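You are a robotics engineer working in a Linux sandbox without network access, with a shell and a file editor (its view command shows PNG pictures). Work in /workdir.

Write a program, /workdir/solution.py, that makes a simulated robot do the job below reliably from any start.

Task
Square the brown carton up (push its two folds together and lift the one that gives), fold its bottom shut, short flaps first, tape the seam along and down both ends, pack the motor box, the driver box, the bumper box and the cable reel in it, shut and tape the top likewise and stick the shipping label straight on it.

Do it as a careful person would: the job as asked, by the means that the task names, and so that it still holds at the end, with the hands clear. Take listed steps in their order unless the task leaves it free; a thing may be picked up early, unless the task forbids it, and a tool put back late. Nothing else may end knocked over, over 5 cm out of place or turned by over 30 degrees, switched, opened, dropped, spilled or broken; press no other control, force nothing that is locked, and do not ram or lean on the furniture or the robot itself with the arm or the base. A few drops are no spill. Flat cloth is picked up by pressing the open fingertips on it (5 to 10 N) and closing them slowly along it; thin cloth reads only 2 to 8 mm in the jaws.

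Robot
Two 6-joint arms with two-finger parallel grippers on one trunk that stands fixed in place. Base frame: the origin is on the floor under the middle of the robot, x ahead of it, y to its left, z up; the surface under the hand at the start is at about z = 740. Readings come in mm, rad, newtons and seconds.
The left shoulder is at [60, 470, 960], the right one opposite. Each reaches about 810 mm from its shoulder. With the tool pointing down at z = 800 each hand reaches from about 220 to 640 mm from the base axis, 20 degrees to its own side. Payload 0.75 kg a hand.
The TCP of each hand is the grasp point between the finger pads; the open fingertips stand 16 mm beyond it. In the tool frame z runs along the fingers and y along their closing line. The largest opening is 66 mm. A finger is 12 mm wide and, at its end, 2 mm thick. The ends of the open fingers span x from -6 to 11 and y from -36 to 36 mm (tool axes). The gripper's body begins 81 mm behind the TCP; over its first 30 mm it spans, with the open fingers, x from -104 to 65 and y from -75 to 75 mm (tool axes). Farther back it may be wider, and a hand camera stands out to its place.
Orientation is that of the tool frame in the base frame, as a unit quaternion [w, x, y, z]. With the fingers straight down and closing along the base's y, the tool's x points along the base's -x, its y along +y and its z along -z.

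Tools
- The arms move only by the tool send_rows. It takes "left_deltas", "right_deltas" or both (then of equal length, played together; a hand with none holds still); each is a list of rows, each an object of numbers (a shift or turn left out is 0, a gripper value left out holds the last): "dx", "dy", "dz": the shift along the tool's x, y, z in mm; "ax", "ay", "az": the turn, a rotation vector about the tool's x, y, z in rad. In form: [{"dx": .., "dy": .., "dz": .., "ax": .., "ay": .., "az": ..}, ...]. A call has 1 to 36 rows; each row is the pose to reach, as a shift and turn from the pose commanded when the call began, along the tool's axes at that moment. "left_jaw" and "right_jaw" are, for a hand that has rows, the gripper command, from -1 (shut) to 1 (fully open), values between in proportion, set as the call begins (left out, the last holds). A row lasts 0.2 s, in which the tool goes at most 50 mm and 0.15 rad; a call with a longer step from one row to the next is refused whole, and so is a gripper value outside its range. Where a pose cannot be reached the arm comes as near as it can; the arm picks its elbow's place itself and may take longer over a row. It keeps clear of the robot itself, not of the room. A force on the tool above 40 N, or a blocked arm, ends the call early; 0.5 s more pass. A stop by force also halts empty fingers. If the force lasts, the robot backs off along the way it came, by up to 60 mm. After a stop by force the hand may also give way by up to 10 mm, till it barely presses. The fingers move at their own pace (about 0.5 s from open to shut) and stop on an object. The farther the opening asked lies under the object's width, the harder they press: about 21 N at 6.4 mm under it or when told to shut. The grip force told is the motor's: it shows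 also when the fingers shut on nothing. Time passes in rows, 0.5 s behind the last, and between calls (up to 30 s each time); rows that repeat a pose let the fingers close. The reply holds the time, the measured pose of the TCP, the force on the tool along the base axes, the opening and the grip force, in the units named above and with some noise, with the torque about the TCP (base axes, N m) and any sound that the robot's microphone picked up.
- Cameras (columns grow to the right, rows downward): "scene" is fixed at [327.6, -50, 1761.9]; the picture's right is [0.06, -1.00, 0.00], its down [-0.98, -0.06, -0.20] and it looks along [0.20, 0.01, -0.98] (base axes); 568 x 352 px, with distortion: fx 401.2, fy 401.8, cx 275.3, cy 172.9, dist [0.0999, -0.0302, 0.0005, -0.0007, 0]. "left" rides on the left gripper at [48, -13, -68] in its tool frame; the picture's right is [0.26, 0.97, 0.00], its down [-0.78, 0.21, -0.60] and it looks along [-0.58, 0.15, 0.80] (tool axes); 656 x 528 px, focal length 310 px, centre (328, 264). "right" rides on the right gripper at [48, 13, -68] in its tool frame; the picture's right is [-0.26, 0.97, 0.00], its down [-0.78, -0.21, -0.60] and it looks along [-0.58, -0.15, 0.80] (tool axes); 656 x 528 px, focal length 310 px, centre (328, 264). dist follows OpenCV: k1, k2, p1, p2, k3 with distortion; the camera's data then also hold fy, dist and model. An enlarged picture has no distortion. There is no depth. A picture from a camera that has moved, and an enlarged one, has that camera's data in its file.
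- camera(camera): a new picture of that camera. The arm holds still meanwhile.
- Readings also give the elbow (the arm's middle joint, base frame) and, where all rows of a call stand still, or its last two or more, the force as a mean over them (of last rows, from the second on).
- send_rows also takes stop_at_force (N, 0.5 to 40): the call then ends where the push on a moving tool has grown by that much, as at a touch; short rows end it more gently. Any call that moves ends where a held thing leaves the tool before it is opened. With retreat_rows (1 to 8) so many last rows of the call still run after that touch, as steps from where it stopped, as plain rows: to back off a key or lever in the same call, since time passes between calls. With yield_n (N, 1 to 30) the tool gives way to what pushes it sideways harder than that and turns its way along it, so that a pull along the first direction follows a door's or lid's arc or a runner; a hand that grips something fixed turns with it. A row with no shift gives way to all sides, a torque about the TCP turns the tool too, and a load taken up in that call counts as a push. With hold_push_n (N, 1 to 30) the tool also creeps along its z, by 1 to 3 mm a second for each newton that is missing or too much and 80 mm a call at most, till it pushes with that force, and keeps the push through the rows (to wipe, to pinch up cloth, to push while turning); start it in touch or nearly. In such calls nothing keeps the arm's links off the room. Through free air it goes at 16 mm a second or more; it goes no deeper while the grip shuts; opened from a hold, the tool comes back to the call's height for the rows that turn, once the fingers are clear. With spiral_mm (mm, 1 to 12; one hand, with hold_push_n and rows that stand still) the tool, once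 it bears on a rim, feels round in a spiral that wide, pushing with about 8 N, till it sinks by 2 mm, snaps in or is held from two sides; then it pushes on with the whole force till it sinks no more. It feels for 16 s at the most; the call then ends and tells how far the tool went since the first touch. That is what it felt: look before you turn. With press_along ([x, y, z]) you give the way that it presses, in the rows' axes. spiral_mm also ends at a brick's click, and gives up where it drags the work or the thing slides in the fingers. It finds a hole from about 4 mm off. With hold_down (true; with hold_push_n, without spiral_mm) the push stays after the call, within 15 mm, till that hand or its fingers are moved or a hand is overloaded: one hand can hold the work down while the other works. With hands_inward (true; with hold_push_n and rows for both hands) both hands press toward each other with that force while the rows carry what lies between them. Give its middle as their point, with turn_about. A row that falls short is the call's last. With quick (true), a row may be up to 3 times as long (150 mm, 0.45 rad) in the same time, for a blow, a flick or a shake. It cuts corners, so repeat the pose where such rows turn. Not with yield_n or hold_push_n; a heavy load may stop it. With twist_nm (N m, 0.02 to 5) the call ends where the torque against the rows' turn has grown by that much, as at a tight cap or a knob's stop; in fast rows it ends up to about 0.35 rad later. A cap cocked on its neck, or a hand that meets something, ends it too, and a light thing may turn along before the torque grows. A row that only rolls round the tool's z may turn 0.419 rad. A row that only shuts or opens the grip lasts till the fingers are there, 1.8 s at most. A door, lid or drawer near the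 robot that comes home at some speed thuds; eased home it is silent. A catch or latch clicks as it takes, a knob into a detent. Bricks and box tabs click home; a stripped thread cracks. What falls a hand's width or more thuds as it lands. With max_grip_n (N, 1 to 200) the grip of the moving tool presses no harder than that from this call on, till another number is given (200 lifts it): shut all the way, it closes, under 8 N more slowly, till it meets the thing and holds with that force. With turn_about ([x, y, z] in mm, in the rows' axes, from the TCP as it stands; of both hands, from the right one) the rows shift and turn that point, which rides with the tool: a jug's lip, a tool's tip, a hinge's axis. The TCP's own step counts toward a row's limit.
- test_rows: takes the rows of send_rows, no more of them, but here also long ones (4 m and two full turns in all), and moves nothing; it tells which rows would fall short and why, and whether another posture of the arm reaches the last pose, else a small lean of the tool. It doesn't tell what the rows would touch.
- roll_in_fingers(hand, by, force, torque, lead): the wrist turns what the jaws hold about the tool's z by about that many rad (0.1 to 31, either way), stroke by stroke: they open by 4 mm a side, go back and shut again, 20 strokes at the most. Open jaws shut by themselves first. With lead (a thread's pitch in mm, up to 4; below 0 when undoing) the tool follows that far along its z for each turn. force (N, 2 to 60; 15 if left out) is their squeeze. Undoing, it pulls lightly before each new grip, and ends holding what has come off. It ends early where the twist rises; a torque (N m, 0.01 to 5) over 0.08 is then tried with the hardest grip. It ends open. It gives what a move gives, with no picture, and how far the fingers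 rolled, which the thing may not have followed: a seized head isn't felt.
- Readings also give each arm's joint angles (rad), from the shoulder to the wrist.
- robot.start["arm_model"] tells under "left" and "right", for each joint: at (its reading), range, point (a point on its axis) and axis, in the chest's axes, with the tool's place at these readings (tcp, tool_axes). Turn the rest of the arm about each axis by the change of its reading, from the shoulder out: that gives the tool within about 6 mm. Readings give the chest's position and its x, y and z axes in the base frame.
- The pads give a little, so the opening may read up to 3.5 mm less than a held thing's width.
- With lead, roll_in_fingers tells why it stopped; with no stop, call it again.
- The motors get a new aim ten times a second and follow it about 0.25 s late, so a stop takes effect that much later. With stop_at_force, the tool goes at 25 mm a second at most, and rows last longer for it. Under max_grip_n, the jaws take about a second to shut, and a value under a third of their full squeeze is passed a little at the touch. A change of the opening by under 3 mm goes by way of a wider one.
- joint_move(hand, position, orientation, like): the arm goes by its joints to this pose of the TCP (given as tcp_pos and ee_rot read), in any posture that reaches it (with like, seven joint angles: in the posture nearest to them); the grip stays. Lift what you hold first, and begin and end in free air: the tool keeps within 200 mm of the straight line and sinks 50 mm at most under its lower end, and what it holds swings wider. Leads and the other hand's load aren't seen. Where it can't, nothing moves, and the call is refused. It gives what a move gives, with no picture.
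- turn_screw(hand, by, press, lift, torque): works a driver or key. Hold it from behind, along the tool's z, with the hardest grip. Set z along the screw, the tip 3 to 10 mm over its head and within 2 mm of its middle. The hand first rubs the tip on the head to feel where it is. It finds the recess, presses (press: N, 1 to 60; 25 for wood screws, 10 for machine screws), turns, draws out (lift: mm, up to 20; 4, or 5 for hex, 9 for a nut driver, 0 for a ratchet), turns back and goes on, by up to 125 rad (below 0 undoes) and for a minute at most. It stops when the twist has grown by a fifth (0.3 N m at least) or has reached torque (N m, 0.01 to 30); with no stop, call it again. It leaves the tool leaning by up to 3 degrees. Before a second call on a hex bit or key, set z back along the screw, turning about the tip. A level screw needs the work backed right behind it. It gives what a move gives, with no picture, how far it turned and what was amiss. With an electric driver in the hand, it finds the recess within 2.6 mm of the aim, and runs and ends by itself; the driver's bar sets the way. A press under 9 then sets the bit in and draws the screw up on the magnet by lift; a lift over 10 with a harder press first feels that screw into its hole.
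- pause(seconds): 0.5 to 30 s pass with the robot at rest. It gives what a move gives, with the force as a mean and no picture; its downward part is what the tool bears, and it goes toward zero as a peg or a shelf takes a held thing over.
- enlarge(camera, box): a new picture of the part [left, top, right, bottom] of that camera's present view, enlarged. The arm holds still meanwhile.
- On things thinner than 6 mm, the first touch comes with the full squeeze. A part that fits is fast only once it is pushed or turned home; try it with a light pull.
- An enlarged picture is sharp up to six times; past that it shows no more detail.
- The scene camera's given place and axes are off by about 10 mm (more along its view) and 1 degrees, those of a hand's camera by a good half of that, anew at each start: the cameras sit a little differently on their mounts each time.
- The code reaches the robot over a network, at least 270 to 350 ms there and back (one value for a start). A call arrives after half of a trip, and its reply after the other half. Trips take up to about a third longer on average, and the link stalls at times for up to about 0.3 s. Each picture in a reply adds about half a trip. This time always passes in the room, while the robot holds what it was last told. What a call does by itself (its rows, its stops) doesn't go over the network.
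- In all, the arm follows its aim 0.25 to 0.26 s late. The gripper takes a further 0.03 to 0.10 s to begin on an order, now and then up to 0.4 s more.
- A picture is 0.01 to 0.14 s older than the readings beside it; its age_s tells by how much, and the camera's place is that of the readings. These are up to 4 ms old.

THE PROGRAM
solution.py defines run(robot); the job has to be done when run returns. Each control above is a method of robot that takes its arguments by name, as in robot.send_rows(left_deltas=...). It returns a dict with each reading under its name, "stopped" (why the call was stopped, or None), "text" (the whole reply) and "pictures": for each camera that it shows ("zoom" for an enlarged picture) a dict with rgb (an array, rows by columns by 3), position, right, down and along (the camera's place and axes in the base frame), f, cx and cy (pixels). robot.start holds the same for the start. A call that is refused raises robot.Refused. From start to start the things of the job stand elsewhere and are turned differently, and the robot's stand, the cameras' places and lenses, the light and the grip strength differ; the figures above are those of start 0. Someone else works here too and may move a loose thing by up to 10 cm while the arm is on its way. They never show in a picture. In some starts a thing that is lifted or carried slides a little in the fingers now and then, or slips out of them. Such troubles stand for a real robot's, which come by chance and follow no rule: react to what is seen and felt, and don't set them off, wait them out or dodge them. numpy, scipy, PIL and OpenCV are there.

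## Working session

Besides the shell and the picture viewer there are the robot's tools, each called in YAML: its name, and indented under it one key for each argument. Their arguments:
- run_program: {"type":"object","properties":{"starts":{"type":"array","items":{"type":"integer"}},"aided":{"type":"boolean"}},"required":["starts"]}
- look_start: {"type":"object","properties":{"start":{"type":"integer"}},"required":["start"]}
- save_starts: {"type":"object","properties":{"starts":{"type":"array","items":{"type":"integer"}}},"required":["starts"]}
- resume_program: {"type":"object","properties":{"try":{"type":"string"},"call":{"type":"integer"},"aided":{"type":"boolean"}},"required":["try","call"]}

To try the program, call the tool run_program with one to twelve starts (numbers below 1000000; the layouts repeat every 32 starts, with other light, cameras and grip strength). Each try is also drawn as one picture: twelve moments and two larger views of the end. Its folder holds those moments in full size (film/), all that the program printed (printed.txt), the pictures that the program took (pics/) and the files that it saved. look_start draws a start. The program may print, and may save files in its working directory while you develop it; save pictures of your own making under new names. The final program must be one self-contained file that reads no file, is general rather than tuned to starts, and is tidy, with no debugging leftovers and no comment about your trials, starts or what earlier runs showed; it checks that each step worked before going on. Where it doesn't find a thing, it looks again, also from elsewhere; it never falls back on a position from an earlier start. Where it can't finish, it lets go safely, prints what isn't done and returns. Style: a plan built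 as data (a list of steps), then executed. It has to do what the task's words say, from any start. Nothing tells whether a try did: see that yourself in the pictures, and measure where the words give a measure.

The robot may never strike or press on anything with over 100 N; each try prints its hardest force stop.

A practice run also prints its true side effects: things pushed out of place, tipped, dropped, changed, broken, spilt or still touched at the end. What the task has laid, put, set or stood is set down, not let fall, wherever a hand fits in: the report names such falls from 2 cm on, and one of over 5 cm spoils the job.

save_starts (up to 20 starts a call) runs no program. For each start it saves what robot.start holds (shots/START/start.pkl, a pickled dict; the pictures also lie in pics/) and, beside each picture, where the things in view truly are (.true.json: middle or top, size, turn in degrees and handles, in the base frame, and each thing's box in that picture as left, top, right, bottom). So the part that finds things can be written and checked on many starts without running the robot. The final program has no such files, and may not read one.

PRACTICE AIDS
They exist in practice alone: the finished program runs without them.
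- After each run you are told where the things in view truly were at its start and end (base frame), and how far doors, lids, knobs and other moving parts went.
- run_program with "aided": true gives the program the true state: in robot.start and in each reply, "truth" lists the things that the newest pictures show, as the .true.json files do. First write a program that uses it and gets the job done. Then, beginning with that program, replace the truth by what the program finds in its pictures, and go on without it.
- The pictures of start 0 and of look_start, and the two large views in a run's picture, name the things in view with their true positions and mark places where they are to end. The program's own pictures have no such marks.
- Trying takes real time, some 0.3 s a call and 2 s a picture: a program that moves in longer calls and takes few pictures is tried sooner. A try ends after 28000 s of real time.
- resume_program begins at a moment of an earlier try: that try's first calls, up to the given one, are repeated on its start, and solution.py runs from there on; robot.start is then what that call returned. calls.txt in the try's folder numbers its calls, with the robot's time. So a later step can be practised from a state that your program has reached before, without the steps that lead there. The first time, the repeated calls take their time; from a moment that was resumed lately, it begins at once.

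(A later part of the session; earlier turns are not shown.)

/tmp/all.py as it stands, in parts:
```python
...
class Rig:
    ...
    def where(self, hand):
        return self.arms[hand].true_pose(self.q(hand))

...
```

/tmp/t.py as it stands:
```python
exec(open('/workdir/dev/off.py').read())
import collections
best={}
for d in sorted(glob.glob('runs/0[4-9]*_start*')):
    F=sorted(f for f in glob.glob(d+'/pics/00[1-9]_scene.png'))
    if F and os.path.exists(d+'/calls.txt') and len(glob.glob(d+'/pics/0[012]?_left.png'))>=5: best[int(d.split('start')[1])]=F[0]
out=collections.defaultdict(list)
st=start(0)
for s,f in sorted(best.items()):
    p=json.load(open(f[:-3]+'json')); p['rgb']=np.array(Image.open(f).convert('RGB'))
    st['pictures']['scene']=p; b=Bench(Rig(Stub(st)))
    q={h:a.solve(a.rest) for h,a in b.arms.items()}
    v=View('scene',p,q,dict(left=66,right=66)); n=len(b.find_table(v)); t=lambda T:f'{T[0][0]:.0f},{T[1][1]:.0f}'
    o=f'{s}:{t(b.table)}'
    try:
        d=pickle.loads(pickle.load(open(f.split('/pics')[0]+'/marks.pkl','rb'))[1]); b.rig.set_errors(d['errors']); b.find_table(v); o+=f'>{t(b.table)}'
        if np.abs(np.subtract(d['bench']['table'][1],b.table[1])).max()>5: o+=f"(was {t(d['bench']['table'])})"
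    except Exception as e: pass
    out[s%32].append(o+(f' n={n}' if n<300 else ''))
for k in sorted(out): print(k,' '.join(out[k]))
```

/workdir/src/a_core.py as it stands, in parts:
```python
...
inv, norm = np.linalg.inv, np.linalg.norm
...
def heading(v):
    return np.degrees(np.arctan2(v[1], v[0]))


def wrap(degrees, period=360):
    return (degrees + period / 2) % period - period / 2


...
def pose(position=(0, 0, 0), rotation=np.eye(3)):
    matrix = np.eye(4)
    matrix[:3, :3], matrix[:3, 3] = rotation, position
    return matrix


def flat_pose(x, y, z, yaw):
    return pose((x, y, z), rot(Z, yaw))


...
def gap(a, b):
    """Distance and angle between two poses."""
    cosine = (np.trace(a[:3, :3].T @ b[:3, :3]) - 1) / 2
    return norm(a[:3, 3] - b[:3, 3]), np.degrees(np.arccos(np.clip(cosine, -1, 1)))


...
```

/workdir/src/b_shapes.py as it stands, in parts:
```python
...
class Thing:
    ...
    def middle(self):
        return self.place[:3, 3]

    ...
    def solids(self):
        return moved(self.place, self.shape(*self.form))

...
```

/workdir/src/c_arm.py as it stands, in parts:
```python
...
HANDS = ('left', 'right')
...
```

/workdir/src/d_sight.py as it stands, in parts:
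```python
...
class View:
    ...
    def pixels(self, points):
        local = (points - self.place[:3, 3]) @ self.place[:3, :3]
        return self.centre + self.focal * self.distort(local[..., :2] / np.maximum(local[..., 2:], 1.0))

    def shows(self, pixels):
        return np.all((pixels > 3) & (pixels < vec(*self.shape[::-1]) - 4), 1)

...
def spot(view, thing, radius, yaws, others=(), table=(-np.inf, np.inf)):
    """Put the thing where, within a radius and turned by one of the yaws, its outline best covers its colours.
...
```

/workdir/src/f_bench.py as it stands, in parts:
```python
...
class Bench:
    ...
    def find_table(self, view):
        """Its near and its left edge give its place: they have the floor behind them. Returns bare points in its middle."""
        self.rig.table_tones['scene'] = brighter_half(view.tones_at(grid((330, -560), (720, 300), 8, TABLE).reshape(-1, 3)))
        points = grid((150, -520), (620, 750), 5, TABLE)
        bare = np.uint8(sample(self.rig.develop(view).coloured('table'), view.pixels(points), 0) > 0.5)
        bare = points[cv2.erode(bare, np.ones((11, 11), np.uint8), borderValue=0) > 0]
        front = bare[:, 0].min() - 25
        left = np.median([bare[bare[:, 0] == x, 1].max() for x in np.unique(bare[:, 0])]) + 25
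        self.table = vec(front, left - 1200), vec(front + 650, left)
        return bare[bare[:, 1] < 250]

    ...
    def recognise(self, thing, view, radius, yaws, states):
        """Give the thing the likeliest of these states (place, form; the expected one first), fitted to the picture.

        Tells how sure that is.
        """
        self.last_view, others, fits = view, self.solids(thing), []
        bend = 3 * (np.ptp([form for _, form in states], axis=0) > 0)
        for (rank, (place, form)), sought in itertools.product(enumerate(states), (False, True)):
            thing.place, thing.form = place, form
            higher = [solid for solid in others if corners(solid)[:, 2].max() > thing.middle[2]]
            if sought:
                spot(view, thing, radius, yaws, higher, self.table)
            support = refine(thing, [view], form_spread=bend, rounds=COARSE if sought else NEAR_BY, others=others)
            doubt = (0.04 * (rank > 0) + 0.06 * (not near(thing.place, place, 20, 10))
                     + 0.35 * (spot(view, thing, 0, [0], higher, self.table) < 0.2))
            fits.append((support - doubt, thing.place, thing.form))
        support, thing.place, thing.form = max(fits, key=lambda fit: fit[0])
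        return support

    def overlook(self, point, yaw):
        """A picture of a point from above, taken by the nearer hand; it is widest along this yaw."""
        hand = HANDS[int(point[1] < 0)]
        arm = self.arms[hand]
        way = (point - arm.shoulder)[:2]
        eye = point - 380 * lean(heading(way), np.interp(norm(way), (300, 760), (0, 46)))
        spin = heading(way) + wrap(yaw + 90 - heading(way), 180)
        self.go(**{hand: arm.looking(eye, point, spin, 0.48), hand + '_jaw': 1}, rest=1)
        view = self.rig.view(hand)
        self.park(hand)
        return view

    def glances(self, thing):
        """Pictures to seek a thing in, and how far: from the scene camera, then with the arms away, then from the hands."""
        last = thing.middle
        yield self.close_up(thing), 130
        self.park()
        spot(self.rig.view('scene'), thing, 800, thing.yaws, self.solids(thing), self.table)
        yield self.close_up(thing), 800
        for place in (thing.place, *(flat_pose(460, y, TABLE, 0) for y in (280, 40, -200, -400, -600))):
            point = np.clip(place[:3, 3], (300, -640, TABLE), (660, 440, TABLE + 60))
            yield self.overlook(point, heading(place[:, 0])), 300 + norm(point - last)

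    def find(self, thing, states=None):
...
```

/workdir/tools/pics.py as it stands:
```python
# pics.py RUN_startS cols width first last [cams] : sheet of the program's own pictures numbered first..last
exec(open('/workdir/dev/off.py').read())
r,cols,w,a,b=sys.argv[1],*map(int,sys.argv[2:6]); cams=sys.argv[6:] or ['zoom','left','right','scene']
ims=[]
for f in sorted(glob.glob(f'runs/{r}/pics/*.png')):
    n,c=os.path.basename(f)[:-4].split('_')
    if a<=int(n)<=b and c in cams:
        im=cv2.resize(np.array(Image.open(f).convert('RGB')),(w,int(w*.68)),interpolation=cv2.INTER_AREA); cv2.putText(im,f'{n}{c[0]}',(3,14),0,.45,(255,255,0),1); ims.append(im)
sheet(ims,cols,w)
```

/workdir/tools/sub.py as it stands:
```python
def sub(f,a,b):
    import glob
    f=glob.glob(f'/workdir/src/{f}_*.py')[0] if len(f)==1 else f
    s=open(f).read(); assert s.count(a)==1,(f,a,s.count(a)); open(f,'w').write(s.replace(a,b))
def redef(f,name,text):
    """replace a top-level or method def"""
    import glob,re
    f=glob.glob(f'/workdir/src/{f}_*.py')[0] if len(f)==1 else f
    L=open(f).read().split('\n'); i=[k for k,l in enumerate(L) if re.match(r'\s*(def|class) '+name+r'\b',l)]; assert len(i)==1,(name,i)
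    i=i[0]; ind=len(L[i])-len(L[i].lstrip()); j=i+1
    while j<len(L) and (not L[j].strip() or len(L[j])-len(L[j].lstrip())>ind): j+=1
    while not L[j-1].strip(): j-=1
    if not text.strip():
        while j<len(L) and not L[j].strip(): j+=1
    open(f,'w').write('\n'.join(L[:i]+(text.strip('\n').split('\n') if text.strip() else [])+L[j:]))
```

run_program:
  starts: [1076,1061,1062,1056,1065,1068,1070,1071,1075,1079,1084,1044]

```text
start 1076: the program ran to its end; ended at 1059 s after 415 calls; force stops 0; side effects: none; picture: runs/092_start1076/film.png
truly, at the start (base frame, mm): brown carton middle [484.0, -126.0, 742.0], turned -96.0 degrees; motor box middle [304.0, -25.0, 759.0], turned -155.0 degrees; brown carton inside top [442.0, -122.0, 818.0], turned -96.0 degrees; driver box middle [316.0, 115.0, 751.0], turned -16.0 degrees; bumper box middle [424.0, 240.0, 756.0], turned 80.0 degrees; cable reel middle [428.0, 93.0, 757.0], turned -180.0 degrees; shipping label middle [578.0, 196.0, 815.0], turned -124.0 degrees; label feeder middle [599.0, 181.0, 777.0], turned -124.0 degrees; brown carton left bottom flap middle [406.0, -82.0, 748.0], turned to 0.0 degrees (shut 90.0, open 0.0); brown carton left wall middle [488.0, -91.0, 748.0], turned to 2.0 degrees (shut 90.0, open 0.0); brown carton front bottom flap middle [398.0, -117.0, 742.0], turned to 0.0 degrees (shut 90.0, open 0.0); brown carton left top flap middle [570.0, -100.0, 748.0], turned to 0.0 degrees (shut 90.0, open 0.0); brown carton back bottom flap middle [381.0, -266.0, 751.0], turned to 0.0 degrees (shut 90.0, open 0.0); brown carton front top flap middle [570.0, -136.0, 742.0], turned to 0.0 degrees (shut 90.0, open 0.0); brown carton back wall middle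 [467.0, -275.0, 751.0], turned to 178.0 degrees (shut 90.0, open 0.0)
truly, at the end (base frame, mm): brown carton middle [401.0, -163.0, 790.0], turned 136.0 degrees; shipping label middle [434.0, -125.0, 840.0], turned -135.0 degrees; red tape gun middle [438.0, -453.0, 769.0], turned 6.0 degrees
truly, parts that move: brown carton left bottom flap turns from 90 (shut) to 0 (open) degrees: 0 at the start, 0 to 152.9 on the way, 89.7 at the end; brown carton left wall turns from 90 (shut) to 0 (open) degrees: 2 at the start, 2 to 135 on the way, 87.5 at the end; brown carton front bottom flap turns from 90 (shut) to 0 (open) degrees: 0 at the start, -0.1 to 90.3 on the way, 90 at the end; brown carton left top flap turns from 90 (shut) to 0 (open) degrees: 0 at the start, -1.3 to 150.5 on the way, 90.6 at the end; brown carton back bottom flap turns from 90 (shut) to 0 (open) degrees: 0 at the start, -5.1 to 90.4 on the way, 90 at the end; brown carton front top flap turns from 90 (shut) to 0 (open) degrees: 0 at the start, 0 to 90.3 on the way, 90.2 at the end; brown carton back wall turns from 90 (shut) to 0 (open) degrees: 178 at the start, 45 to 178 on the way, 92.5 at the end; brown carton back top flap turns from 90 (shut) to 0 (open) degrees: 0 at the start, -0.2 to 90.3 on the way, 90.2 at the end
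Could not pack the motor box: the motor box is not where it should be
Done.

start 1061: the program ran to its end; ended at 1071 s after 417 calls; force stops 0; side effects: none; picture: runs/092_start1061/film.png
truly, at the start (base frame, mm): brown carton middle [347.0, -153.0, 742.0], turned -76.0 degrees; motor box middle [419.0, 31.0, 759.0], turned -95.0 degrees; brown carton inside top [306.0, -163.0, 818.0], turned -76.0 degrees; driver box middle [330.0, 297.0, 751.0], turned -77.0 degrees; bumper box middle [384.0, 185.0, 756.0], turned 125.0 degrees; cable reel middle [288.0, 116.0, 757.0], turned 158.0 degrees; shipping label middle [542.0, 85.0, 815.0], turned -79.0 degrees; brown carton left wall middle [339.0, -119.0, 748.0], turned to 2.0 degrees (shut 90.0, open 0.0); brown carton left bottom flap middle [259.0, -139.0, 748.0], turned to 0.0 degrees (shut 90.0, open 0.0); brown carton front bottom flap middle [264.0, -174.0, 742.0], turned to 0.0 degrees (shut 90.0, open 0.0); brown carton left top flap middle [419.0, -99.0, 748.0], turned to 0.0 degrees (shut 90.0, open 0.0); brown carton front top flap middle [431.0, -132.0, 742.0], turned to 0.0 degrees (shut 90.0, open 0.0); brown carton back wall middle [383.0, -298.0, 751.0], turned to 178.0 degrees (shut 90.0, open 0.0); brown carton back bottom flap middle [300.0, -319.0, 751.0], turned to 0.0 degrees (shut 90.0, open 0.0); brown carton back top flap middle [467.0, -278.0, 751.0], turned to 0.0 degrees (shut 90.0, open 0.0); label feeder middle [568.0, 90.0, 777.0], turned -79.0 degrees
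truly, at the end (base frame, mm): brown carton middle [380.0, -187.0, 790.0], turned 135.0 degrees; shipping label middle [413.0, -150.0, 840.0], turned -135.0 degrees; red tape gun middle [436.0, -550.0, 769.0], turned -20.0 degrees
truly, parts that move: brown carton left wall turns from 90 (shut) to 0 (open) degrees: 2 at the start, 2 to 135 on the way, 87.8 at the end; brown carton left bottom flap turns from 90 (shut) to 0 (open) degrees: 0 at the start, 0 to 149.7 on the way, 89.7 at the end; brown carton front bottom flap turns from 90 (shut) to 0 (open) degrees: 0 at the start, -0.1 to 90.4 on the way, 90 at the end; brown carton left top flap turns from 90 (shut) to 0 (open) degrees: 0 at the start, -1.3 to 148.5 on the way, 90 at the end; brown carton front top flap turns from 90 (shut) to 0 (open) degrees: 0 at the start, -0.2 to 90.4 on the way, 90.3 at the end; brown carton back wall turns from 90 (shut) to 0 (open) degrees: 178 at the start, 45 to 178 on the way, 92.2 at the end; brown carton back bottom flap turns from 90 (shut) to 0 (open) degrees: 0 at the start, -3.4 to 90.4 on the way, 90 at the end; brown carton back top flap turns from 90 (shut) to 0 (open) degrees: 0 at the start, -1.6 to 90.4 on the way, 90.2 at the end
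Could not clear the way: the cable reel is not where it should be
Done.

start 1062: the program ran to its end; ended at 1188 s after 461 calls; force stops 0; side effects: none; picture: runs/092_start1062/film.png
truly, at the start (base frame, mm): brown carton middle [392.0, -236.0, 742.0], turned -98.0 degrees; motor box middle [355.0, -3.0, 759.0], turned 9.0 degrees; brown carton inside top [350.0, -231.0, 818.0], turned -98.0 degrees; driver box middle [383.0, 124.0, 751.0], turned -131.0 degrees; bumper box middle [607.0, -76.0, 756.0], turned -29.0 degrees; cable reel middle [438.0, -67.0, 757.0], turned 155.0 degrees; shipping label middle [499.0, 78.0, 815.0], turned -87.0 degrees; brown carton left bottom flap middle [315.0, -191.0, 748.0], turned to 0.0 degrees (shut 90.0, open 0.0); brown carton left wall middle [397.0, -202.0, 748.0], turned to 2.0 degrees (shut 90.0, open 0.0); brown carton front bottom flap middle [306.0, -225.0, 742.0], turned to 0.0 degrees (shut 90.0, open 0.0); brown carton left top flap middle [478.0, -212.0, 748.0], turned to 0.0 degrees (shut 90.0, open 0.0); brown carton back bottom flap middle [287.0, -374.0, 751.0], turned to 0.0 degrees (shut 90.0, open 0.0); brown carton back wall middle [372.0, -385.0, 751.0], turned to 178.0 degrees (shut 90.0, open 0.0); brown carton front top flap middle [478.0, -248.0, 742.0], turned to 0.0 degrees (shut 90.0, open 0.0); brown carton back top flap middle [458.0, -396.0, 751.0], turned to 0.0 degrees (shut 90.0, open 0.0); label feeder middle [525.0, 80.0, 777.0], turned -87.0 degrees
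truly, at the end (base frame, mm): brown carton middle [403.0, -197.0, 790.0], turned 138.0 degrees; shipping label middle [436.0, -158.0, 840.0], turned -131.0 degrees; red tape gun middle [362.0, -651.0, 769.0], turned 3.0 degrees
truly, parts that move: brown carton left bottom flap turns from 90 (shut) to 0 (open) degrees: 0 at the start, 0 to 150.3 on the way, 89.7 at the end; brown carton left wall turns from 90 (shut) to 0 (open) degrees: 2 at the start, 2 to 135 on the way, 87.5 at the end; brown carton front bottom flap turns from 90 (shut) to 0 (open) degrees: 0 at the start, -0.1 to 90.3 on the way, 90 at the end; brown carton left top flap turns from 90 (shut) to 0 (open) degrees: 0 at the start, -1.3 to 151.2 on the way, 90.9 at the end; brown carton back bottom flap turns from 90 (shut) to 0 (open) degrees: 0 at the start, -3.3 to 90.3 on the way, 90 at the end; brown carton back wall turns from 90 (shut) to 0 (open) degrees: 178 at the start, 45 to 178 on the way, 92.5 at the end; brown carton front top flap turns from 90 (shut) to 0 (open) degrees: 0 at the start, 0 to 90.4 on the way, 90.3 at the end; brown carton back top flap turns from 90 (shut) to 0 (open) degrees: 0 at the start, -1.4 to 90.4 on the way, 90.2 at the end
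Done.

start 1056: the program ran to its end; ended at 1088 s after 437 calls; force stops 0; side effects: none; picture: runs/092_start1056/film.png
truly, at the start (base frame, mm): motor box middle [410.0, 20.0, 759.0], turned -157.0 degrees; brown carton inside top [489.0, -190.0, 818.0], turned -88.0 degrees; driver box middle [425.0, 108.0, 751.0], turned 159.0 degrees; bumper box middle [428.0, 198.0, 756.0], turned 180.0 degrees; cable reel middle [541.0, 239.0, 757.0], turned 179.0 degrees; shipping label middle [655.0, 112.0, 815.0], turned -118.0 degrees; brown carton left bottom flap middle [447.0, -156.0, 748.0], turned to 0.0 degrees (shut 90.0, open 0.0); brown carton front bottom flap middle [445.0, -191.0, 742.0], turned to 0.0 degrees (shut 90.0, open 0.0); brown carton left wall middle [530.0, -154.0, 748.0], turned to 2.0 degrees (shut 90.0, open 0.0); brown carton back bottom flap middle [449.0, -341.0, 751.0], turned to 0.0 degrees (shut 90.0, open 0.0); brown carton back wall middle [535.0, -339.0, 751.0], turned to 178.0 degrees (shut 90.0, open 0.0); brown carton left top flap middle [612.0, -151.0, 748.0], turned to 0.0 degrees (shut 90.0, open 0.0); brown carton front top flap middle [617.0, -186.0, 742.0], turned to 0.0 degrees (shut 90.0, open 0.0); label feeder middle [678.0, 100.0, 777.0], turned -118.0 degrees; brown carton back top flap middle [622.0, -336.0, 751.0], turned to 0.0 degrees (shut 90.0, open 0.0)
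truly, at the end (base frame, mm): brown carton middle [400.0, -162.0, 790.0], turned 135.0 degrees; shipping label middle [434.0, -127.0, 840.0], turned -135.0 degrees; red tape gun middle [528.0, -536.0, 769.0], turned -3.0 degrees
truly, parts that move: brown carton left bottom flap turns from 90 (shut) to 0 (open) degrees: 0 at the start, 0 to 152.7 on the way, 89.7 at the end; brown carton front bottom flap turns from 90 (shut) to 0 (open) degrees: 0 at the start, -0.1 to 90.3 on the way, 90 at the end; brown carton left wall turns from 90 (shut) to 0 (open) degrees: 2 at the start, 2 to 135 on the way, 87.4 at the end; brown carton back bottom flap turns from 90 (shut) to 0 (open) degrees: 0 at the start, -3.1 to 90.3 on the way, 90 at the end; brown carton back wall turns from 90 (shut) to 0 (open) degrees: 178 at the start, 45 to 178 on the way, 92.6 at the end; brown carton left top flap turns from 90 (shut) to 0 (open) degrees: 0 at the start, -1.9 to 151 on the way, 90.6 at the end; brown carton front top flap turns from 90 (shut) to 0 (open) degrees: 0 at the start, 0 to 90.4 on the way, 90.3 at the end; brown carton back top flap turns from 90 (shut) to 0 (open) degrees: 0 at the start, -0.9 to 90.4 on the way, 90.2 at the end
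Could not pack the cable reel: the cable reel is not where it should be
Done.

start 1065: the program ran to its end; ended at 947 s after 351 calls; force stops 0; side effects: none; picture: runs/092_start1065/film.png
truly, at the start (base frame, mm): motor box middle [349.0, 224.0, 759.0], turned 94.0 degrees; brown carton inside top [490.0, -142.0, 818.0], turned -109.0 degrees; driver box middle [342.0, 88.0, 751.0], turned -38.0 degrees; bumper box middle [367.0, -35.0, 756.0], turned -123.0 degrees; cable reel middle [477.0, 56.0, 757.0], turned -6.0 degrees; shipping label middle [567.0, 125.0, 815.0], turned -93.0 degrees; brown carton back bottom flap middle [399.0, -269.0, 751.0], turned to 0.0 degrees (shut 90.0, open 0.0); brown carton right bottom flap middle [391.0, -304.0, 744.0], turned to -0.0 degrees (shut 90.0, open 0.0); brown carton back wall middle [481.0, -298.0, 751.0], turned to 178.0 degrees (shut 90.0, open 0.0); brown carton front bottom flap middle [448.0, -128.0, 742.0], turned to 0.0 degrees (shut 90.0, open 0.0); brown carton right wall middle [469.0, -331.0, 744.0], turned to 2.0 degrees (shut 90.0, open 0.0); brown carton left bottom flap middle [463.0, -96.0, 748.0], turned to 0.0 degrees (shut 90.0, open 0.0); brown carton left wall middle [541.0, -123.0, 748.0], turned to 2.0 degrees (shut 90.0, open 0.0); brown carton back top flap middle [562.0, -326.0, 751.0], turned to 0.0 degrees (shut 90.0, open 0.0); brown carton right top flap middle [547.0, -358.0, 744.0], turned to -0.0 degrees (shut 90.0, open 0.0); brown carton front top flap middle [611.0, -184.0, 742.0], turned to 0.0 degrees (shut 90.0, open 0.0)
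truly, at the end (base frame, mm): brown carton middle [529.0, -156.0, 742.0], turned -109.0 degrees; motor box middle [349.0, 224.0, 759.0], turned 94.0 degrees; brown carton inside top [490.0, -142.0, 818.0], turned -109.0 degrees; driver box middle [342.0, 88.0, 751.0], turned -38.0 degrees; bumper box middle [367.0, -35.0, 756.0], turned -123.0 degrees; cable reel middle [477.0, 56.0, 757.0], turned -6.0 degrees; shipping label middle [567.0, 125.0, 815.0], turned -93.0 degrees
truly, parts that move: brown carton back bottom flap turns from 90 (shut) to 0 (open) degrees: 0 at the start, 0 to 0 on the way, 0 at the end; brown carton right bottom flap turns from 90 (shut) to 0 (open) degrees: -0 at the start, -0 to -0 on the way, -0 at the end; brown carton back wall turns from 90 (shut) to 0 (open) degrees: 178 at the start, 178 to 178 on the way, 178 at the end; brown carton front bottom flap turns from 90 (shut) to 0 (open) degrees: 0 at the start, 0 to 0 on the way, 0 at the end; brown carton right wall turns from 90 (shut) to 0 (open) degrees: 2 at the start, 2 to 2 on the way, 2 at the end; brown carton left bottom flap turns from 90 (shut) to 0 (open) degrees: 0 at the start, 0 to 0 on the way, 0 at the end; brown carton left wall turns from 90 (shut) to 0 (open) degrees: 2 at the start, 2 to 2 on the way, 2 at the end; brown carton back top flap turns from 90 (shut) to 0 (open) degrees: 0 at the start, 0 to 0 on the way, 0 at the end
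Could not find everything: the tape gun is nowhere to be seen
Could not find everything: the tape gun is nowhere to be seen
Could not find everything: the tape gun is nowhere to be seen
Could not find everything: the tape gun is nowhere to be seen
Could not find everything: the tape gun is nowhere to be seen
Could not find everything: the tape gun is nowhere to be seen
Could not find everything: the tape gun is nowhere to be seen
Not done: find everything; clear the way; draw the flat carton into reach; square the carton up; stand it bottom up; fold one short bottom flap; fold the other short bottom flap; fold the long bottom flaps; tape the bottom; leave the tape gun in its place; turn the carton over; pack the motor box; pack the driver box; pack the bumper box; pack the cable reel; fold one short top flap; fold the other short top flap; fold the long top flaps; tape the top; take the label; stick the label on; take the hands away and look the carton over; leave the tape gun in its place again

start 1068: the program ran to its end; ended at 1074 s after 417 calls; force stops 0; side effects: none; picture: runs/092_start1068/film.png
truly, at the start (base frame, mm): motor box middle [312.0, 63.0, 759.0], turned -106.0 degrees; brown carton inside top [402.0, -98.0, 818.0], turned -72.0 degrees; driver box middle [353.0, 188.0, 751.0], turned 63.0 degrees; bumper box middle [520.0, 118.0, 756.0], turned 12.0 degrees; cable reel middle [566.0, 234.0, 757.0], turned -84.0 degrees; shipping label middle [630.0, 99.0, 815.0], turned -105.0 degrees; brown carton left bottom flap middle [353.0, -77.0, 748.0], turned to 0.0 degrees (shut 90.0, open 0.0); brown carton front bottom flap middle [360.0, -112.0, 742.0], turned to 0.0 degrees (shut 90.0, open 0.0); brown carton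 left wall middle [432.0, -52.0, 748.0], turned to 2.0 degrees (shut 90.0, open 0.0); brown carton back bottom flap middle [407.0, -255.0, 751.0], turned to 0.0 degrees (shut 90.0, open 0.0); brown carton left top flap middle [510.0, -26.0, 748.0], turned to 0.0 degrees (shut 90.0, open 0.0); brown carton back wall middle [489.0, -228.0, 751.0], turned to 178.0 degrees (shut 90.0, open 0.0); brown carton front top flap middle [524.0, -59.0, 742.0], turned to 0.0 degrees (shut 90.0, open 0.0)
truly, at the end (base frame, mm): brown carton middle [395.0, -184.0, 790.0], turned 140.0 degrees; shipping label middle [426.0, -144.0, 840.0], turned -131.0 degrees; red tape gun middle [490.0, -531.0, 769.0], turned 11.0 degrees
truly, parts that move: brown carton left bottom flap turns from 90 (shut) to 0 (open) degrees: 0 at the start, 0 to 151.3 on the way, 89.7 at the end; brown carton front bottom flap turns from 90 (shut) to 0 (open) degrees: 0 at the start, -0.1 to 90.3 on the way, 90 at the end; brown carton left wall turns from 90 (shut) to 0 (open) degrees: 2 at the start, 2 to 135 on the way, 87.4 at the end; brown carton back bottom flap turns from 90 (shut) to 0 (open) degrees: 0 at the start, -4.1 to 90.4 on the way, 90 at the end; brown carton left top flap turns from 90 (shut) to 0 (open) degrees: 0 at the start, -0.6 to 151.7 on the way, 91.6 at the end; brown carton back wall turns from 90 (shut) to 0 (open) degrees: 178 at the start, 45 to 178 on the way, 92.6 at the end; brown carton front top flap turns from 90 (shut) to 0 (open) degrees: 0 at the start, 0 to 90.4 on the way, 90.3 at the end; brown carton back top flap turns from 90 (shut) to 0 (open) degrees: 0 at the start, -1.7 to 90.4 on the way, 90.2 at the end
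Done.

start 1070: the program ran to its end; ended at 1087 s after 442 calls; force stops 0; side effects: none; picture: runs/092_start1070/film.png
truly, at the start (base frame, mm): motor box middle [347.0, -10.0, 759.0], turned -155.0 degrees; brown carton inside top [428.0, -175.0, 818.0], turned -90.0 degrees; driver box middle [388.0, 90.0, 751.0], turned 76.0 degrees; bumper box middle [470.0, 20.0, 756.0], turned -94.0 degrees; cable reel middle [310.0, 91.0, 757.0], turned -93.0 degrees; shipping label middle [600.0, 50.0, 815.0], turned -90.0 degrees; brown carton back bottom flap middle [384.0, -325.0, 751.0], turned to 0.0 degrees (shut 90.0, open 0.0); brown carton back wall middle [470.0, -325.0, 751.0], turned to 178.0 degrees (shut 90.0, open 0.0); brown carton front bottom flap middle [384.0, -175.0, 742.0], turned to 0.0 degrees (shut 90.0, open 0.0); brown carton left bottom flap middle [388.0, -140.0, 748.0], turned to 0.0 degrees (shut 90.0, open 0.0); brown carton left wall middle [470.0, -140.0, 748.0], turned to 2.0 degrees (shut 90.0, open 0.0); label feeder middle [626.0, 50.0, 777.0], turned -90.0 degrees; brown carton back top flap middle [556.0, -325.0, 751.0], turned to 0.0 degrees (shut 90.0, open 0.0); brown carton front top flap middle [556.0, -175.0, 742.0], turned to 0.0 degrees (shut 90.0, open 0.0); brown carton left top flap middle [552.0, -140.0, 748.0], turned to 0.0 degrees (shut 90.0, open 0.0); red tape gun middle [504.0, -563.0, 769.0], turned 5.0 degrees
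truly, at the end (base frame, mm): brown carton middle [400.0, -179.0, 790.0], turned 137.0 degrees; shipping label middle [432.0, -141.0, 840.0], turned -133.0 degrees; red tape gun middle [501.0, -562.0, 769.0], turned 5.0 degrees
truly, parts that move: brown carton back bottom flap turns from 90 (shut) to 0 (open) degrees: 0 at the start, -4.8 to 90.3 on the way, 90 at the end; brown carton back wall turns from 90 (shut) to 0 (open) degrees: 178 at the start, 45 to 178 on the way, 92.1 at the end; brown carton front bottom flap turns from 90 (shut) to 0 (open) degrees: 0 at the start, -0.1 to 90.3 on the way, 90 at the end; brown carton left bottom flap turns from 90 (shut) to 0 (open) degrees: 0 at the start, 0 to 150 on the way, 89.7 at the end; brown carton left wall turns from 90 (shut) to 0 (open) degrees: 2 at the start, 2 to 135 on the way, 87.9 at the end; brown carton back top flap turns from 90 (shut) to 0 (open) degrees: 0 at the start, -1.2 to 90.4 on the way, 90.2 at the end; brown carton front top flap turns from 90 (shut) to 0 (open) degrees: 0 at the start, -0.1 to 90.4 on the way, 90.3 at the end; brown carton left top flap turns from 90 (shut) to 0 (open) degrees: 0 at the start, -0.9 to 150.4 on the way, 90 at the end
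Could not clear the way: the bumper box is not where it should be
Done.

start 1071: the program ran to its end; ended at 1019 s after 408 calls; force stops 0; side effects: none; picture: runs/092_start1071/film.png
truly, at the start (base frame, mm): brown carton middle [448.0, -104.0, 742.0], turned -86.0 degrees; motor box middle [311.0, 61.0, 759.0], turned -105.0 degrees; brown carton inside top [406.0, -107.0, 818.0], turned -86.0 degrees; driver box middle [321.0, 176.0, 751.0], turned -128.0 degrees; bumper box middle [414.0, 88.0, 756.0], turned -96.0 degrees; cable reel middle [441.0, 365.0, 757.0], turned -24.0 degrees; shipping label middle [519.0, 151.0, 815.0], turned -81.0 degrees; brown carton front bottom flap middle [362.0, -110.0, 742.0], turned to 0.0 degrees (shut 90.0, open 0.0); brown carton left bottom flap middle [363.0, -75.0, 748.0], turned to 0.0 degrees (shut 90.0, open 0.0); brown carton back bottom flap middle [374.0, -260.0, 751.0], turned to 0.0 degrees (shut 90.0, open 0.0); brown carton left wall middle [445.0, -69.0, 748.0], turned to 2.0 degrees (shut 90.0, open 0.0); brown carton back wall middle [460.0, -253.0, 751.0], turned to 178.0 degrees (shut 90.0, open 0.0); label feeder middle [545.0, 155.0, 777.0], turned -81.0 degrees; brown carton left top flap middle [528.0, -62.0, 748.0], turned to 0.0 degrees (shut 90.0, open 0.0); brown carton front top flap middle [534.0, -97.0, 742.0], turned to 0.0 degrees (shut 90.0, open 0.0); brown carton back top flap middle [546.0, -247.0, 751.0], turned to 0.0 degrees (shut 90.0, open 0.0)
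truly, at the end (base frame, mm): brown carton middle [399.0, -175.0, 790.0], turned 135.0 degrees; shipping label middle [436.0, -137.0, 840.0], turned -135.0 degrees; red tape gun middle [464.0, -505.0, 769.0], turned 16.0 degrees
truly, parts that move: brown carton front bottom flap turns from 90 (shut) to 0 (open) degrees: 0 at the start, -0.1 to 90.3 on the way, 90 at the end; brown carton left bottom flap turns from 90 (shut) to 0 (open) degrees: 0 at the start, 0 to 152.1 on the way, 89.7 at the end; brown carton back bottom flap turns from 90 (shut) to 0 (open) degrees: 0 at the start, -5.4 to 90.3 on the way, 90 at the end; brown carton left wall turns from 90 (shut) to 0 (open) degrees: 2 at the start, 2 to 135 on the way, 87.4 at the end; brown carton back wall turns from 90 (shut) to 0 (open) degrees: 178 at the start, 45 to 178 on the way, 92.6 at the end; brown carton left top flap turns from 90 (shut) to 0 (open) degrees: 0 at the start, -1.5 to 150.1 on the way, 90.7 at the end; brown carton front top flap turns from 90 (shut) to 0 (open) degrees: 0 at the start, -0.4 to 90.4 on the way, 90.2 at the end; brown carton back top flap turns from 90 (shut) to 0 (open) degrees: 0 at the start, -1.5 to 90.4 on the way, 90.2 at the end
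Done.

start 1075: the program ran to its end; ended at 981 s after 382 calls; force stops 0; side effects: none; picture: runs/092_start1075/film.png
truly, at the start (base frame, mm): brown carton middle [468.0, -39.0, 742.0], turned -77.0 degrees; motor box middle [535.0, 354.0, 759.0], turned 60.0 degrees; brown carton inside top [427.0, -49.0, 818.0], turned -77.0 degrees; driver box middle [354.0, 260.0, 751.0], turned 123.0 degrees; bumper box middle [444.0, 139.0, 756.0], turned 84.0 degrees; cable reel middle [444.0, 228.0, 757.0], turned 112.0 degrees; shipping label middle [568.0, 186.0, 815.0], turned -110.0 degrees; brown carton left bottom flap middle [379.0, -24.0, 748.0], turned to 0.0 degrees (shut 90.0, open 0.0); brown carton front bottom flap middle [384.0, -59.0, 742.0], turned to 0.0 degrees (shut 90.0, open 0.0); brown carton back bottom flap middle [417.0, -205.0, 751.0], turned to 0.0 degrees (shut 90.0, open 0.0); brown carton left wall middle [460.0, -5.0, 748.0], turned to 2.0 degrees (shut 90.0, open 0.0); brown carton back wall middle [501.0, -185.0, 751.0], turned to 178.0 degrees (shut 90.0, open 0.0); brown carton left top flap middle [540.0, 14.0, 748.0], turned to 0.0 degrees (shut 90.0, open 0.0); brown carton front top flap middle [552.0, -20.0, 742.0], turned to 0.0 degrees (shut 90.0, open 0.0); brown carton back top flap middle [586.0, -166.0, 751.0], turned to 0.0 degrees (shut 90.0, open 0.0); label feeder middle [593.0, 177.0, 777.0], turned -110.0 degrees
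truly, at the end (base frame, mm): brown carton middle [396.0, -167.0, 790.0], turned 138.0 degrees; shipping label middle [427.0, -129.0, 840.0], turned -132.0 degrees; red tape gun middle [481.0, -397.0, 769.0], turned 29.0 degrees
truly, parts that move: brown carton left bottom flap turns from 90 (shut) to 0 (open) degrees: 0 at the start, 0 to 149.1 on the way, 89.7 at the end; brown carton front bottom flap turns from 90 (shut) to 0 (open) degrees: 0 at the start, -0.1 to 90.3 on the way, 90 at the end; brown carton back bottom flap turns from 90 (shut) to 0 (open) degrees: 0 at the start, -4.7 to 90.3 on the way, 90 at the end; brown carton left wall turns from 90 (shut) to 0 (open) degrees: 2 at the start, 2 to 135 on the way, 87.5 at the end; brown carton back wall turns from 90 (shut) to 0 (open) degrees: 178 at the start, 45 to 178 on the way, 92.5 at the end; brown carton left top flap turns from 90 (shut) to 0 (open) degrees: 0 at the start, -0.7 to 152.2 on the way, 91.6 at the end; brown carton front top flap turns from 90 (shut) to 0 (open) degrees: 0 at the start, -0.7 to 90.4 on the way, 90.3 at the end; brown carton back top flap turns from 90 (shut) to 0 (open) degrees: 0 at the start, -2 to 90.4 on the way, 90.2 at the end
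Done.

start 1079: the program ran to its end; ended at 1365 s after 525 calls; force stops 0; side effects: none; picture: runs/092_start1079/film.png
truly, at the start (base frame, mm): motor box middle [385.0, 34.0, 759.0], turned -174.0 degrees; brown carton inside top [412.0, -142.0, 818.0], turned -91.0 degrees; driver box middle [389.0, 139.0, 751.0], turned -62.0 degrees; bumper box middle [515.0, 75.0, 756.0], turned -76.0 degrees; cable reel middle [514.0, 199.0, 757.0], turned 98.0 degrees; shipping label middle [611.0, 164.0, 815.0], turned -99.0 degrees; brown carton left bottom flap middle [372.0, -106.0, 748.0], turned to 0.0 degrees (shut 90.0, open 0.0); brown carton front bottom flap middle [368.0, -141.0, 742.0], turned to 0.0 degrees (shut 90.0, open 0.0); brown carton left wall middle [455.0, -108.0, 748.0], turned to 2.0 degrees (shut 90.0, open 0.0); brown carton back bottom flap middle [365.0, -291.0, 751.0], turned to 0.0 degrees (shut 90.0, open 0.0); brown carton back wall middle [451.0, -293.0, 751.0], turned to 178.0 degrees (shut 90.0, open 0.0); brown carton right bottom flap middle [368.0, -326.0, 744.0], turned to -0.0 degrees (shut 90.0, open 0.0); brown carton left top flap middle [537.0, -110.0, 748.0], turned to 0.0 degrees (shut 90.0, open 0.0); brown carton front top flap middle [540.0, -145.0, 742.0], turned to 0.0 degrees (shut 90.0, open 0.0); brown carton right wall middle [450.0, -328.0, 744.0], turned to 2.0 degrees (shut 90.0, open 0.0); brown carton back top flap middle [537.0, -295.0, 751.0], turned to 0.0 degrees (shut 90.0, open 0.0)
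truly, at the end (base frame, mm): brown carton middle [382.0, -174.0, 790.0], turned 135.0 degrees; shipping label middle [418.0, -136.0, 840.0], turned -135.0 degrees
truly, parts that move: brown carton left bottom flap turns from 90 (shut) to 0 (open) degrees: 0 at the start, 0 to 149.9 on the way, 89.7 at the end; brown carton front bottom flap turns from 90 (shut) to 0 (open) degrees: 0 at the start, -0.1 to 90.3 on the way, 90 at the end; brown carton left wall turns from 90 (shut) to 0 (open) degrees: 2 at the start, 2 to 135 on the way, 87.4 at the end; brown carton back bottom flap turns from 90 (shut) to 0 (open) degrees: 0 at the start, -3.9 to 90.4 on the way, 90 at the end; brown carton back wall turns from 90 (shut) to 0 (open) degrees: 178 at the start, 45 to 178 on the way, 92.6 at the end; brown carton right bottom flap turns from 90 (shut) to 0 (open) degrees: -0 at the start, -0 to 154.2 on the way, 89.7 at the end; brown carton left top flap turns from 90 (shut) to 0 (open) degrees: 0 at the start, -1.3 to 152.3 on the way, 91.9 at the end; brown carton front top flap turns from 90 (shut) to 0 (open) degrees: 0 at the start, -0.5 to 90.4 on the way, 90.2 at the end
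Could not pack the motor box: the motor box is not where it should be
Done.

start 1084: the program ran to its end; ended at 1085 s after 412 calls; force stops 0; side effects: none; picture: runs/092_start1084/film.png
truly, at the start (base frame, mm): brown carton middle [470.0, -125.0, 742.0], turned -90.0 degrees; motor box middle [371.0, 107.0, 759.0], turned 176.0 degrees; brown carton inside top [428.0, -125.0, 818.0], turned -90.0 degrees; driver box middle [438.0, 267.0, 751.0], turned -28.0 degrees; bumper box middle [480.0, 108.0, 756.0], turned 7.0 degrees; cable reel middle [342.0, 211.0, 757.0], turned -28.0 degrees; shipping label middle [600.0, 100.0, 815.0], turned -90.0 degrees; brown carton left bottom flap middle [388.0, -90.0, 748.0], turned to 0.0 degrees (shut 90.0, open 0.0); brown carton front bottom flap middle [384.0, -125.0, 742.0], turned to 0.0 degrees (shut 90.0, open 0.0); label feeder middle [626.0, 100.0, 777.0], turned -90.0 degrees; brown carton back bottom flap middle [384.0, -275.0, 751.0], turned to 0.0 degrees (shut 90.0, open 0.0); brown carton left wall middle [470.0, -90.0, 748.0], turned to 2.0 degrees (shut 90.0, open 0.0); brown carton back wall middle [470.0, -275.0, 751.0], turned to 178.0 degrees (shut 90.0, open 0.0); brown carton left top flap middle [552.0, -90.0, 748.0], turned to 0.0 degrees (shut 90.0, open 0.0); brown carton front top flap middle [556.0, -125.0, 742.0], turned to 0.0 degrees (shut 90.0, open 0.0)
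truly, at the end (base frame, mm): brown carton middle [396.0, -180.0, 790.0], turned 137.0 degrees; shipping label middle [430.0, -142.0, 840.0], turned -132.0 degrees; red tape gun middle [505.0, -511.0, 769.0], turned 5.0 degrees
truly, parts that move: brown carton left bottom flap turns from 90 (shut) to 0 (open) degrees: 0 at the start, 0 to 150.4 on the way, 89.7 at the end; brown carton front bottom flap turns from 90 (shut) to 0 (open) degrees: 0 at the start, -0.1 to 90.3 on the way, 90 at the end; brown carton back bottom flap turns from 90 (shut) to 0 (open) degrees: 0 at the start, -3.1 to 90.4 on the way, 90 at the end; brown carton left wall turns from 90 (shut) to 0 (open) degrees: 2 at the start, 2 to 135 on the way, 87.4 at the end; brown carton back wall turns from 90 (shut) to 0 (open) degrees: 178 at the start, 45 to 178 on the way, 92.6 at the end; brown carton left top flap turns from 90 (shut) to 0 (open) degrees: 0 at the start, -0.4 to 150.6 on the way, 91 at the end; brown carton front top flap turns from 90 (shut) to 0 (open) degrees: 0 at the start, -0.8 to 90.4 on the way, 90.2 at the end; brown carton back top flap turns from 90 (shut) to 0 (open) degrees: 0 at the start, -1.9 to 90.4 on the way, 90.2 at the end
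Done.

start 1044: the program ran to its end; ended at 207 s after 106 calls; force stops 0; side effects: none; picture: runs/092_start1044/film.png
truly, at the start (base frame, mm): brown carton middle [484.0, -126.0, 742.0], turned -96.0 degrees; motor box middle [304.0, -25.0, 759.0], turned -155.0 degrees; brown carton inside top [442.0, -122.0, 818.0], turned -96.0 degrees; driver box middle [316.0, 115.0, 751.0], turned -16.0 degrees; bumper box middle [424.0, 240.0, 756.0], turned 80.0 degrees; cable reel middle [428.0, 93.0, 757.0], turned -180.0 degrees; shipping label middle [578.0, 196.0, 815.0], turned -124.0 degrees; brown carton back bottom flap middle [381.0, -266.0, 751.0], turned to 0.0 degrees (shut 90.0, open 0.0); brown carton front bottom flap middle [398.0, -117.0, 742.0], turned to 0.0 degrees (shut 90.0, open 0.0); brown carton back wall middle [467.0, -275.0, 751.0], turned to 178.0 degrees (shut 90.0, open 0.0); brown carton left bottom flap middle [406.0, -82.0, 748.0], turned to 0.0 degrees (shut 90.0, open 0.0); brown carton left wall middle [488.0, -91.0, 748.0], turned to 2.0 degrees (shut 90.0, open 0.0); label feeder middle [599.0, 181.0, 777.0], turned -124.0 degrees; brown carton back top flap middle [553.0, -285.0, 751.0], turned to 0.0 degrees (shut 90.0, open 0.0); brown carton front top flap middle [570.0, -136.0, 742.0], turned to 0.0 degrees (shut 90.0, open 0.0); brown carton left top flap middle [570.0, -100.0, 748.0], turned to 0.0 degrees (shut 90.0, open 0.0)
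truly, at the end (base frame, mm): brown carton middle [484.0, -126.0, 742.0], turned -96.0 degrees; motor box middle [304.0, -25.0, 759.0], turned -155.0 degrees; brown carton inside top [442.0, -122.0, 818.0], turned -96.0 degrees; driver box middle [301.0, 281.0, 751.0], turned 7.0 degrees; bumper box middle [424.0, 240.0, 756.0], turned 80.0 degrees; cable reel middle [300.0, 179.0, 757.0], turned 132.0 degrees; shipping label middle [578.0, 196.0, 815.0], turned -124.0 degrees; red tape gun middle [442.0, -453.0, 769.0], turned 2.0 degrees
truly, parts that move: brown carton back bottom flap turns from 90 (shut) to 0 (open) degrees: 0 at the start, 0 to 0 on the way, 0 at the end; brown carton front bottom flap turns from 90 (shut) to 0 (open) degrees: 0 at the start, 0 to 0 on the way, 0 at the end; brown carton back wall turns from 90 (shut) to 0 (open) degrees: 178 at the start, 178 to 178 on the way, 178 at the end; brown carton left bottom flap turns from 90 (shut) to 0 (open) degrees: 0 at the start, 0 to 0 on the way, 0 at the end; brown carton left wall turns from 90 (shut) to 0 (open) degrees: 2 at the start, 2 to 2 on the way, 2 at the end; brown carton back top flap turns from 90 (shut) to 0 (open) degrees: 0 at the start, 0 to 0 on the way, 0 at the end; brown carton front top flap turns from 90 (shut) to 0 (open) degrees: 0 at the start, 0 to 0 on the way, 0 at the end; brown carton left top flap turns from 90 (shut) to 0 (open) degrees: 0 at the start, 0 to 0 on the way, 0 at the end
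Could not clear the way: goods are left in the way
Could not clear the way: goods are left in the way
Could not clear the way: goods are left in the way
Could not clear the way: goods are left in the way
Could not clear the way: goods are left in the way
Could not clear the way: goods are left in the way
Could not clear the way: goods are left in the way
Not done: clear the way; draw the flat carton into reach; square the carton up; stand it bottom up; fold one short bottom flap; fold the other short bottom flap; fold the long bottom flaps; tape the bottom; leave the tape gun in its place; turn the carton over; pack the motor box; pack the driver box; pack the bumper box; pack the cable reel; fold one short top flap; fold the other short top flap; fold the long top flaps; tape the top; take the label; stick the label on; take the hands away and look the carton over; leave the tape gun in its place again
```

```bash
cd /workdir && python3 tools/pics.py 092_start1065 6 210 1 75
```

```text
(no output)
```

View /workdir/v/a.png

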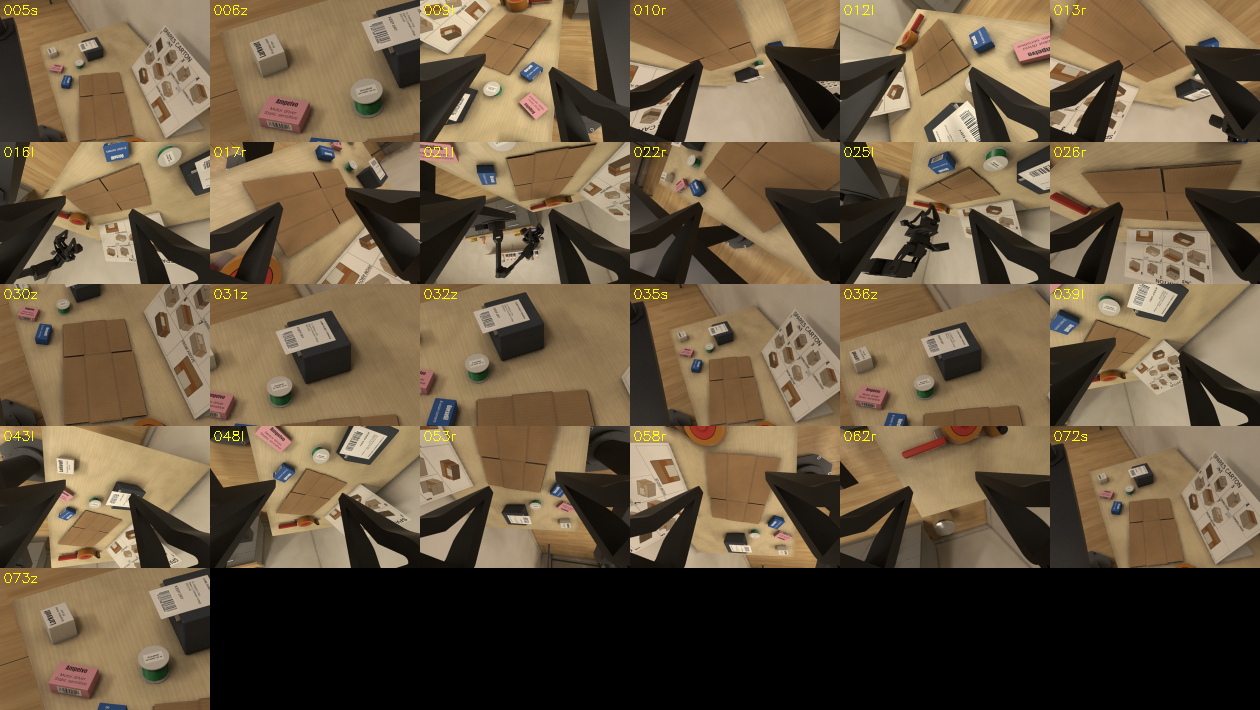

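```bash
cd /workdir && python3 - <<'E'
exec(open('tools/sub.py').read())
sub('f',"""        left = np.median([bare[bare[:, 0] == x, 1].max() for x in np.unique(bare[:, 0])]) + 25
""","""        ends = np.array([bare[bare[:, 0] == x][-1] for x in np.unique(bare[:, 0])]) + 25 * Y
        left = np.median(np.where(view.shows(view.pixels(ends + 35 * Y)), ends[:, 1], ends[:, 1].max()))
""")
sub('f','''    def overlook(self, point, yaw):
        """A picture of a point from above, taken by the nearer hand; it is widest along this yaw."""
        hand = HANDS[int(point[1] < 0)]
''','''    def overlook(self, place):
        """A picture of a place from above, taken by the nearer hand; it is widest along the place's x."""
        point = np.clip(place[:3, 3], (300, -640, TABLE), (660, 440, TABLE + 60))
        hand = HANDS[int(point[1] < 0)]
''')
sub('f',"wrap(yaw + 90 - heading(way), 180)","wrap(heading(place[:, 0]) + 90 - heading(way), 180)")
sub('f','''        for place in (thing.place, *(flat_pose(460, y, TABLE, 0) for y in (280, 40, -200, -400, -600))):
            point = np.clip(place[:3, 3], (300, -640, TABLE), (660, 440, TABLE + 60))
            yield self.overlook(point, heading(place[:, 0])), 300 + norm(point - last)
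''','''        yield self.overlook(thing.place), 300 + norm(thing.middle - last)
        for point in (vec(460, y, TABLE) for y in (280, 40, -200, -420, -560)):
            view = self.overlook(pose(point))
            yield view, 300 + norm(point - last)
            thing.place = pose((*point[:2] - thing.middle[:2], 0)) @ thing.place
            if spot(view, thing, 600, thing.yaws, self.solids(thing), self.table) > 0.35:  # far off, or cut off
                yield self.overlook(thing.place), 300 + norm(thing.middle - last)
''')
sub('f','''            if sought:
                spot(view, thing, radius, yaws, higher, self.table)
''','''            if sought:
                spot(view, thing, radius, yaws, higher, self.table)
            if gap(thing.place, place)[0] > 150:  # there it is seen from another side
                thing.place = pose(thing.middle, place[:3, :3])
                spot(view, thing, 100, yaws, higher, self.table)
''')
E
python3 /tmp/t.py | sed 's/(was [^)]*)//g' | sed -E 's/[0-9]+:[0-9]+,[0-9]+>//g' | tr '\n' '|'; grep -n "class Thing" -A32 src/b_shapes.py; ls shots | tr '\n' ' '
```

```text
0 335,395 335,395 335,395 335,395 1056:340,405|1 225,495 225,495 225,495 225,495|2 230,340 230,340 230,345 1026:215,325|3 230,445 230,450 230,445 230,445|4 330,400 330,395 330,400|5 210,390 210,390 210,392 1029:205,390 1061:215,375|6 6:215,290 210,295 205,295 205,295 205,295 1062:220,270|7 230,445 225,445 225,445 225,450|8 8:300,450 280,445 280,445 280,445 1032:265,445|9 275,350 275,345 1065:270,320|10 280,395 280,395 1034:280,385|11 11:245,445 235,445 235,445 235,445|12 285,400 285,400 1068:265,390|13 330,450 330,450 330,445 330,445|14 275,345 280,350 1070:275,345|15 220,445 225,445 1071:230,410|16 280,395 285,390 285,395|17 230,500 230,500 230,500 230,500|18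 18:245,455 235,440 235,445 235,445 235,445|19 285,490 285,495 1075:295,495|20 230,445 1044:225,470 1076:210,420|21 285,400 285,395 280,395 280,395|22 280,490 270,490 280,490|23 280,395 285,390 1079:295,390|24 280,345 1048:295,360|25 235,445 1049:230,445|26 280,450 1050:285,445|27 230,455 1051:230,510|28 280,395 280,395 1084:275,395|29 280,495 280,495 1053:265,520|30 235,345 235,345 1054:220,360|31 230,345 1055:215,325|133:class Thing:
134-    """Something on the table: its colours, its shape, the ways it can lie (the usual one first) and how it was last seen."""
135-
136-    def __init__(self, name, colours, shape, rests, yaws=range(-90, 90, 10)):
137-        self.name, self.colours, self.shape, self.rests, self.yaws = name, colours.split(), shape, rests, yaws
138-        self.place, self.form = pose((500, 0, TABLE)) @ rests[0][0], rests[0][1]
139-        self.astray = False  # it was dropped or missed, and may lie any way
140-
141-    @property
142-    def middle(self):
143-        return self.place[:3, 3]
144-
145-    @property
146-    def under(self):
147-        return flat_pose(*self.middle[:2], TABLE, heading(self.place[:, 0]))
148-
149-    def solids(self):
150-        return moved(self.place, self.shape(*self.form))
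151-
152-    def states(self):
153-        """The places and forms that it may have, but for shifts on the table and its yaws."""
154-        if not self.astray:
155-            return [(self.place, self.form)]
156-        return [(self.under @ flat_pose(0, 0, 0, turn) @ place, form) for turn in (0, 120, 240) for place, form in self.rests]
157-
158-
0 1 10 100 101 102 103 104 105 106 107 108 109 11 110 111 112 113 114 115 116 117 118 119 12 120 121 122 123 124 125 126 127 128 129 13 130 131 132 133 134 135 136 137 138 139 14 140 141 142 143 144 145 146 147 148 149 15 150 151 152 153 154 155 156 157 158 159 16 160 161 162 163 164 165 166 167 168 169 17 170 171 172 173 174 175 18 19 192 2 20 21 22 224 23 24 25 26 27 28 29 3 30 31 32 4 5 6 64 7 8 9 
```

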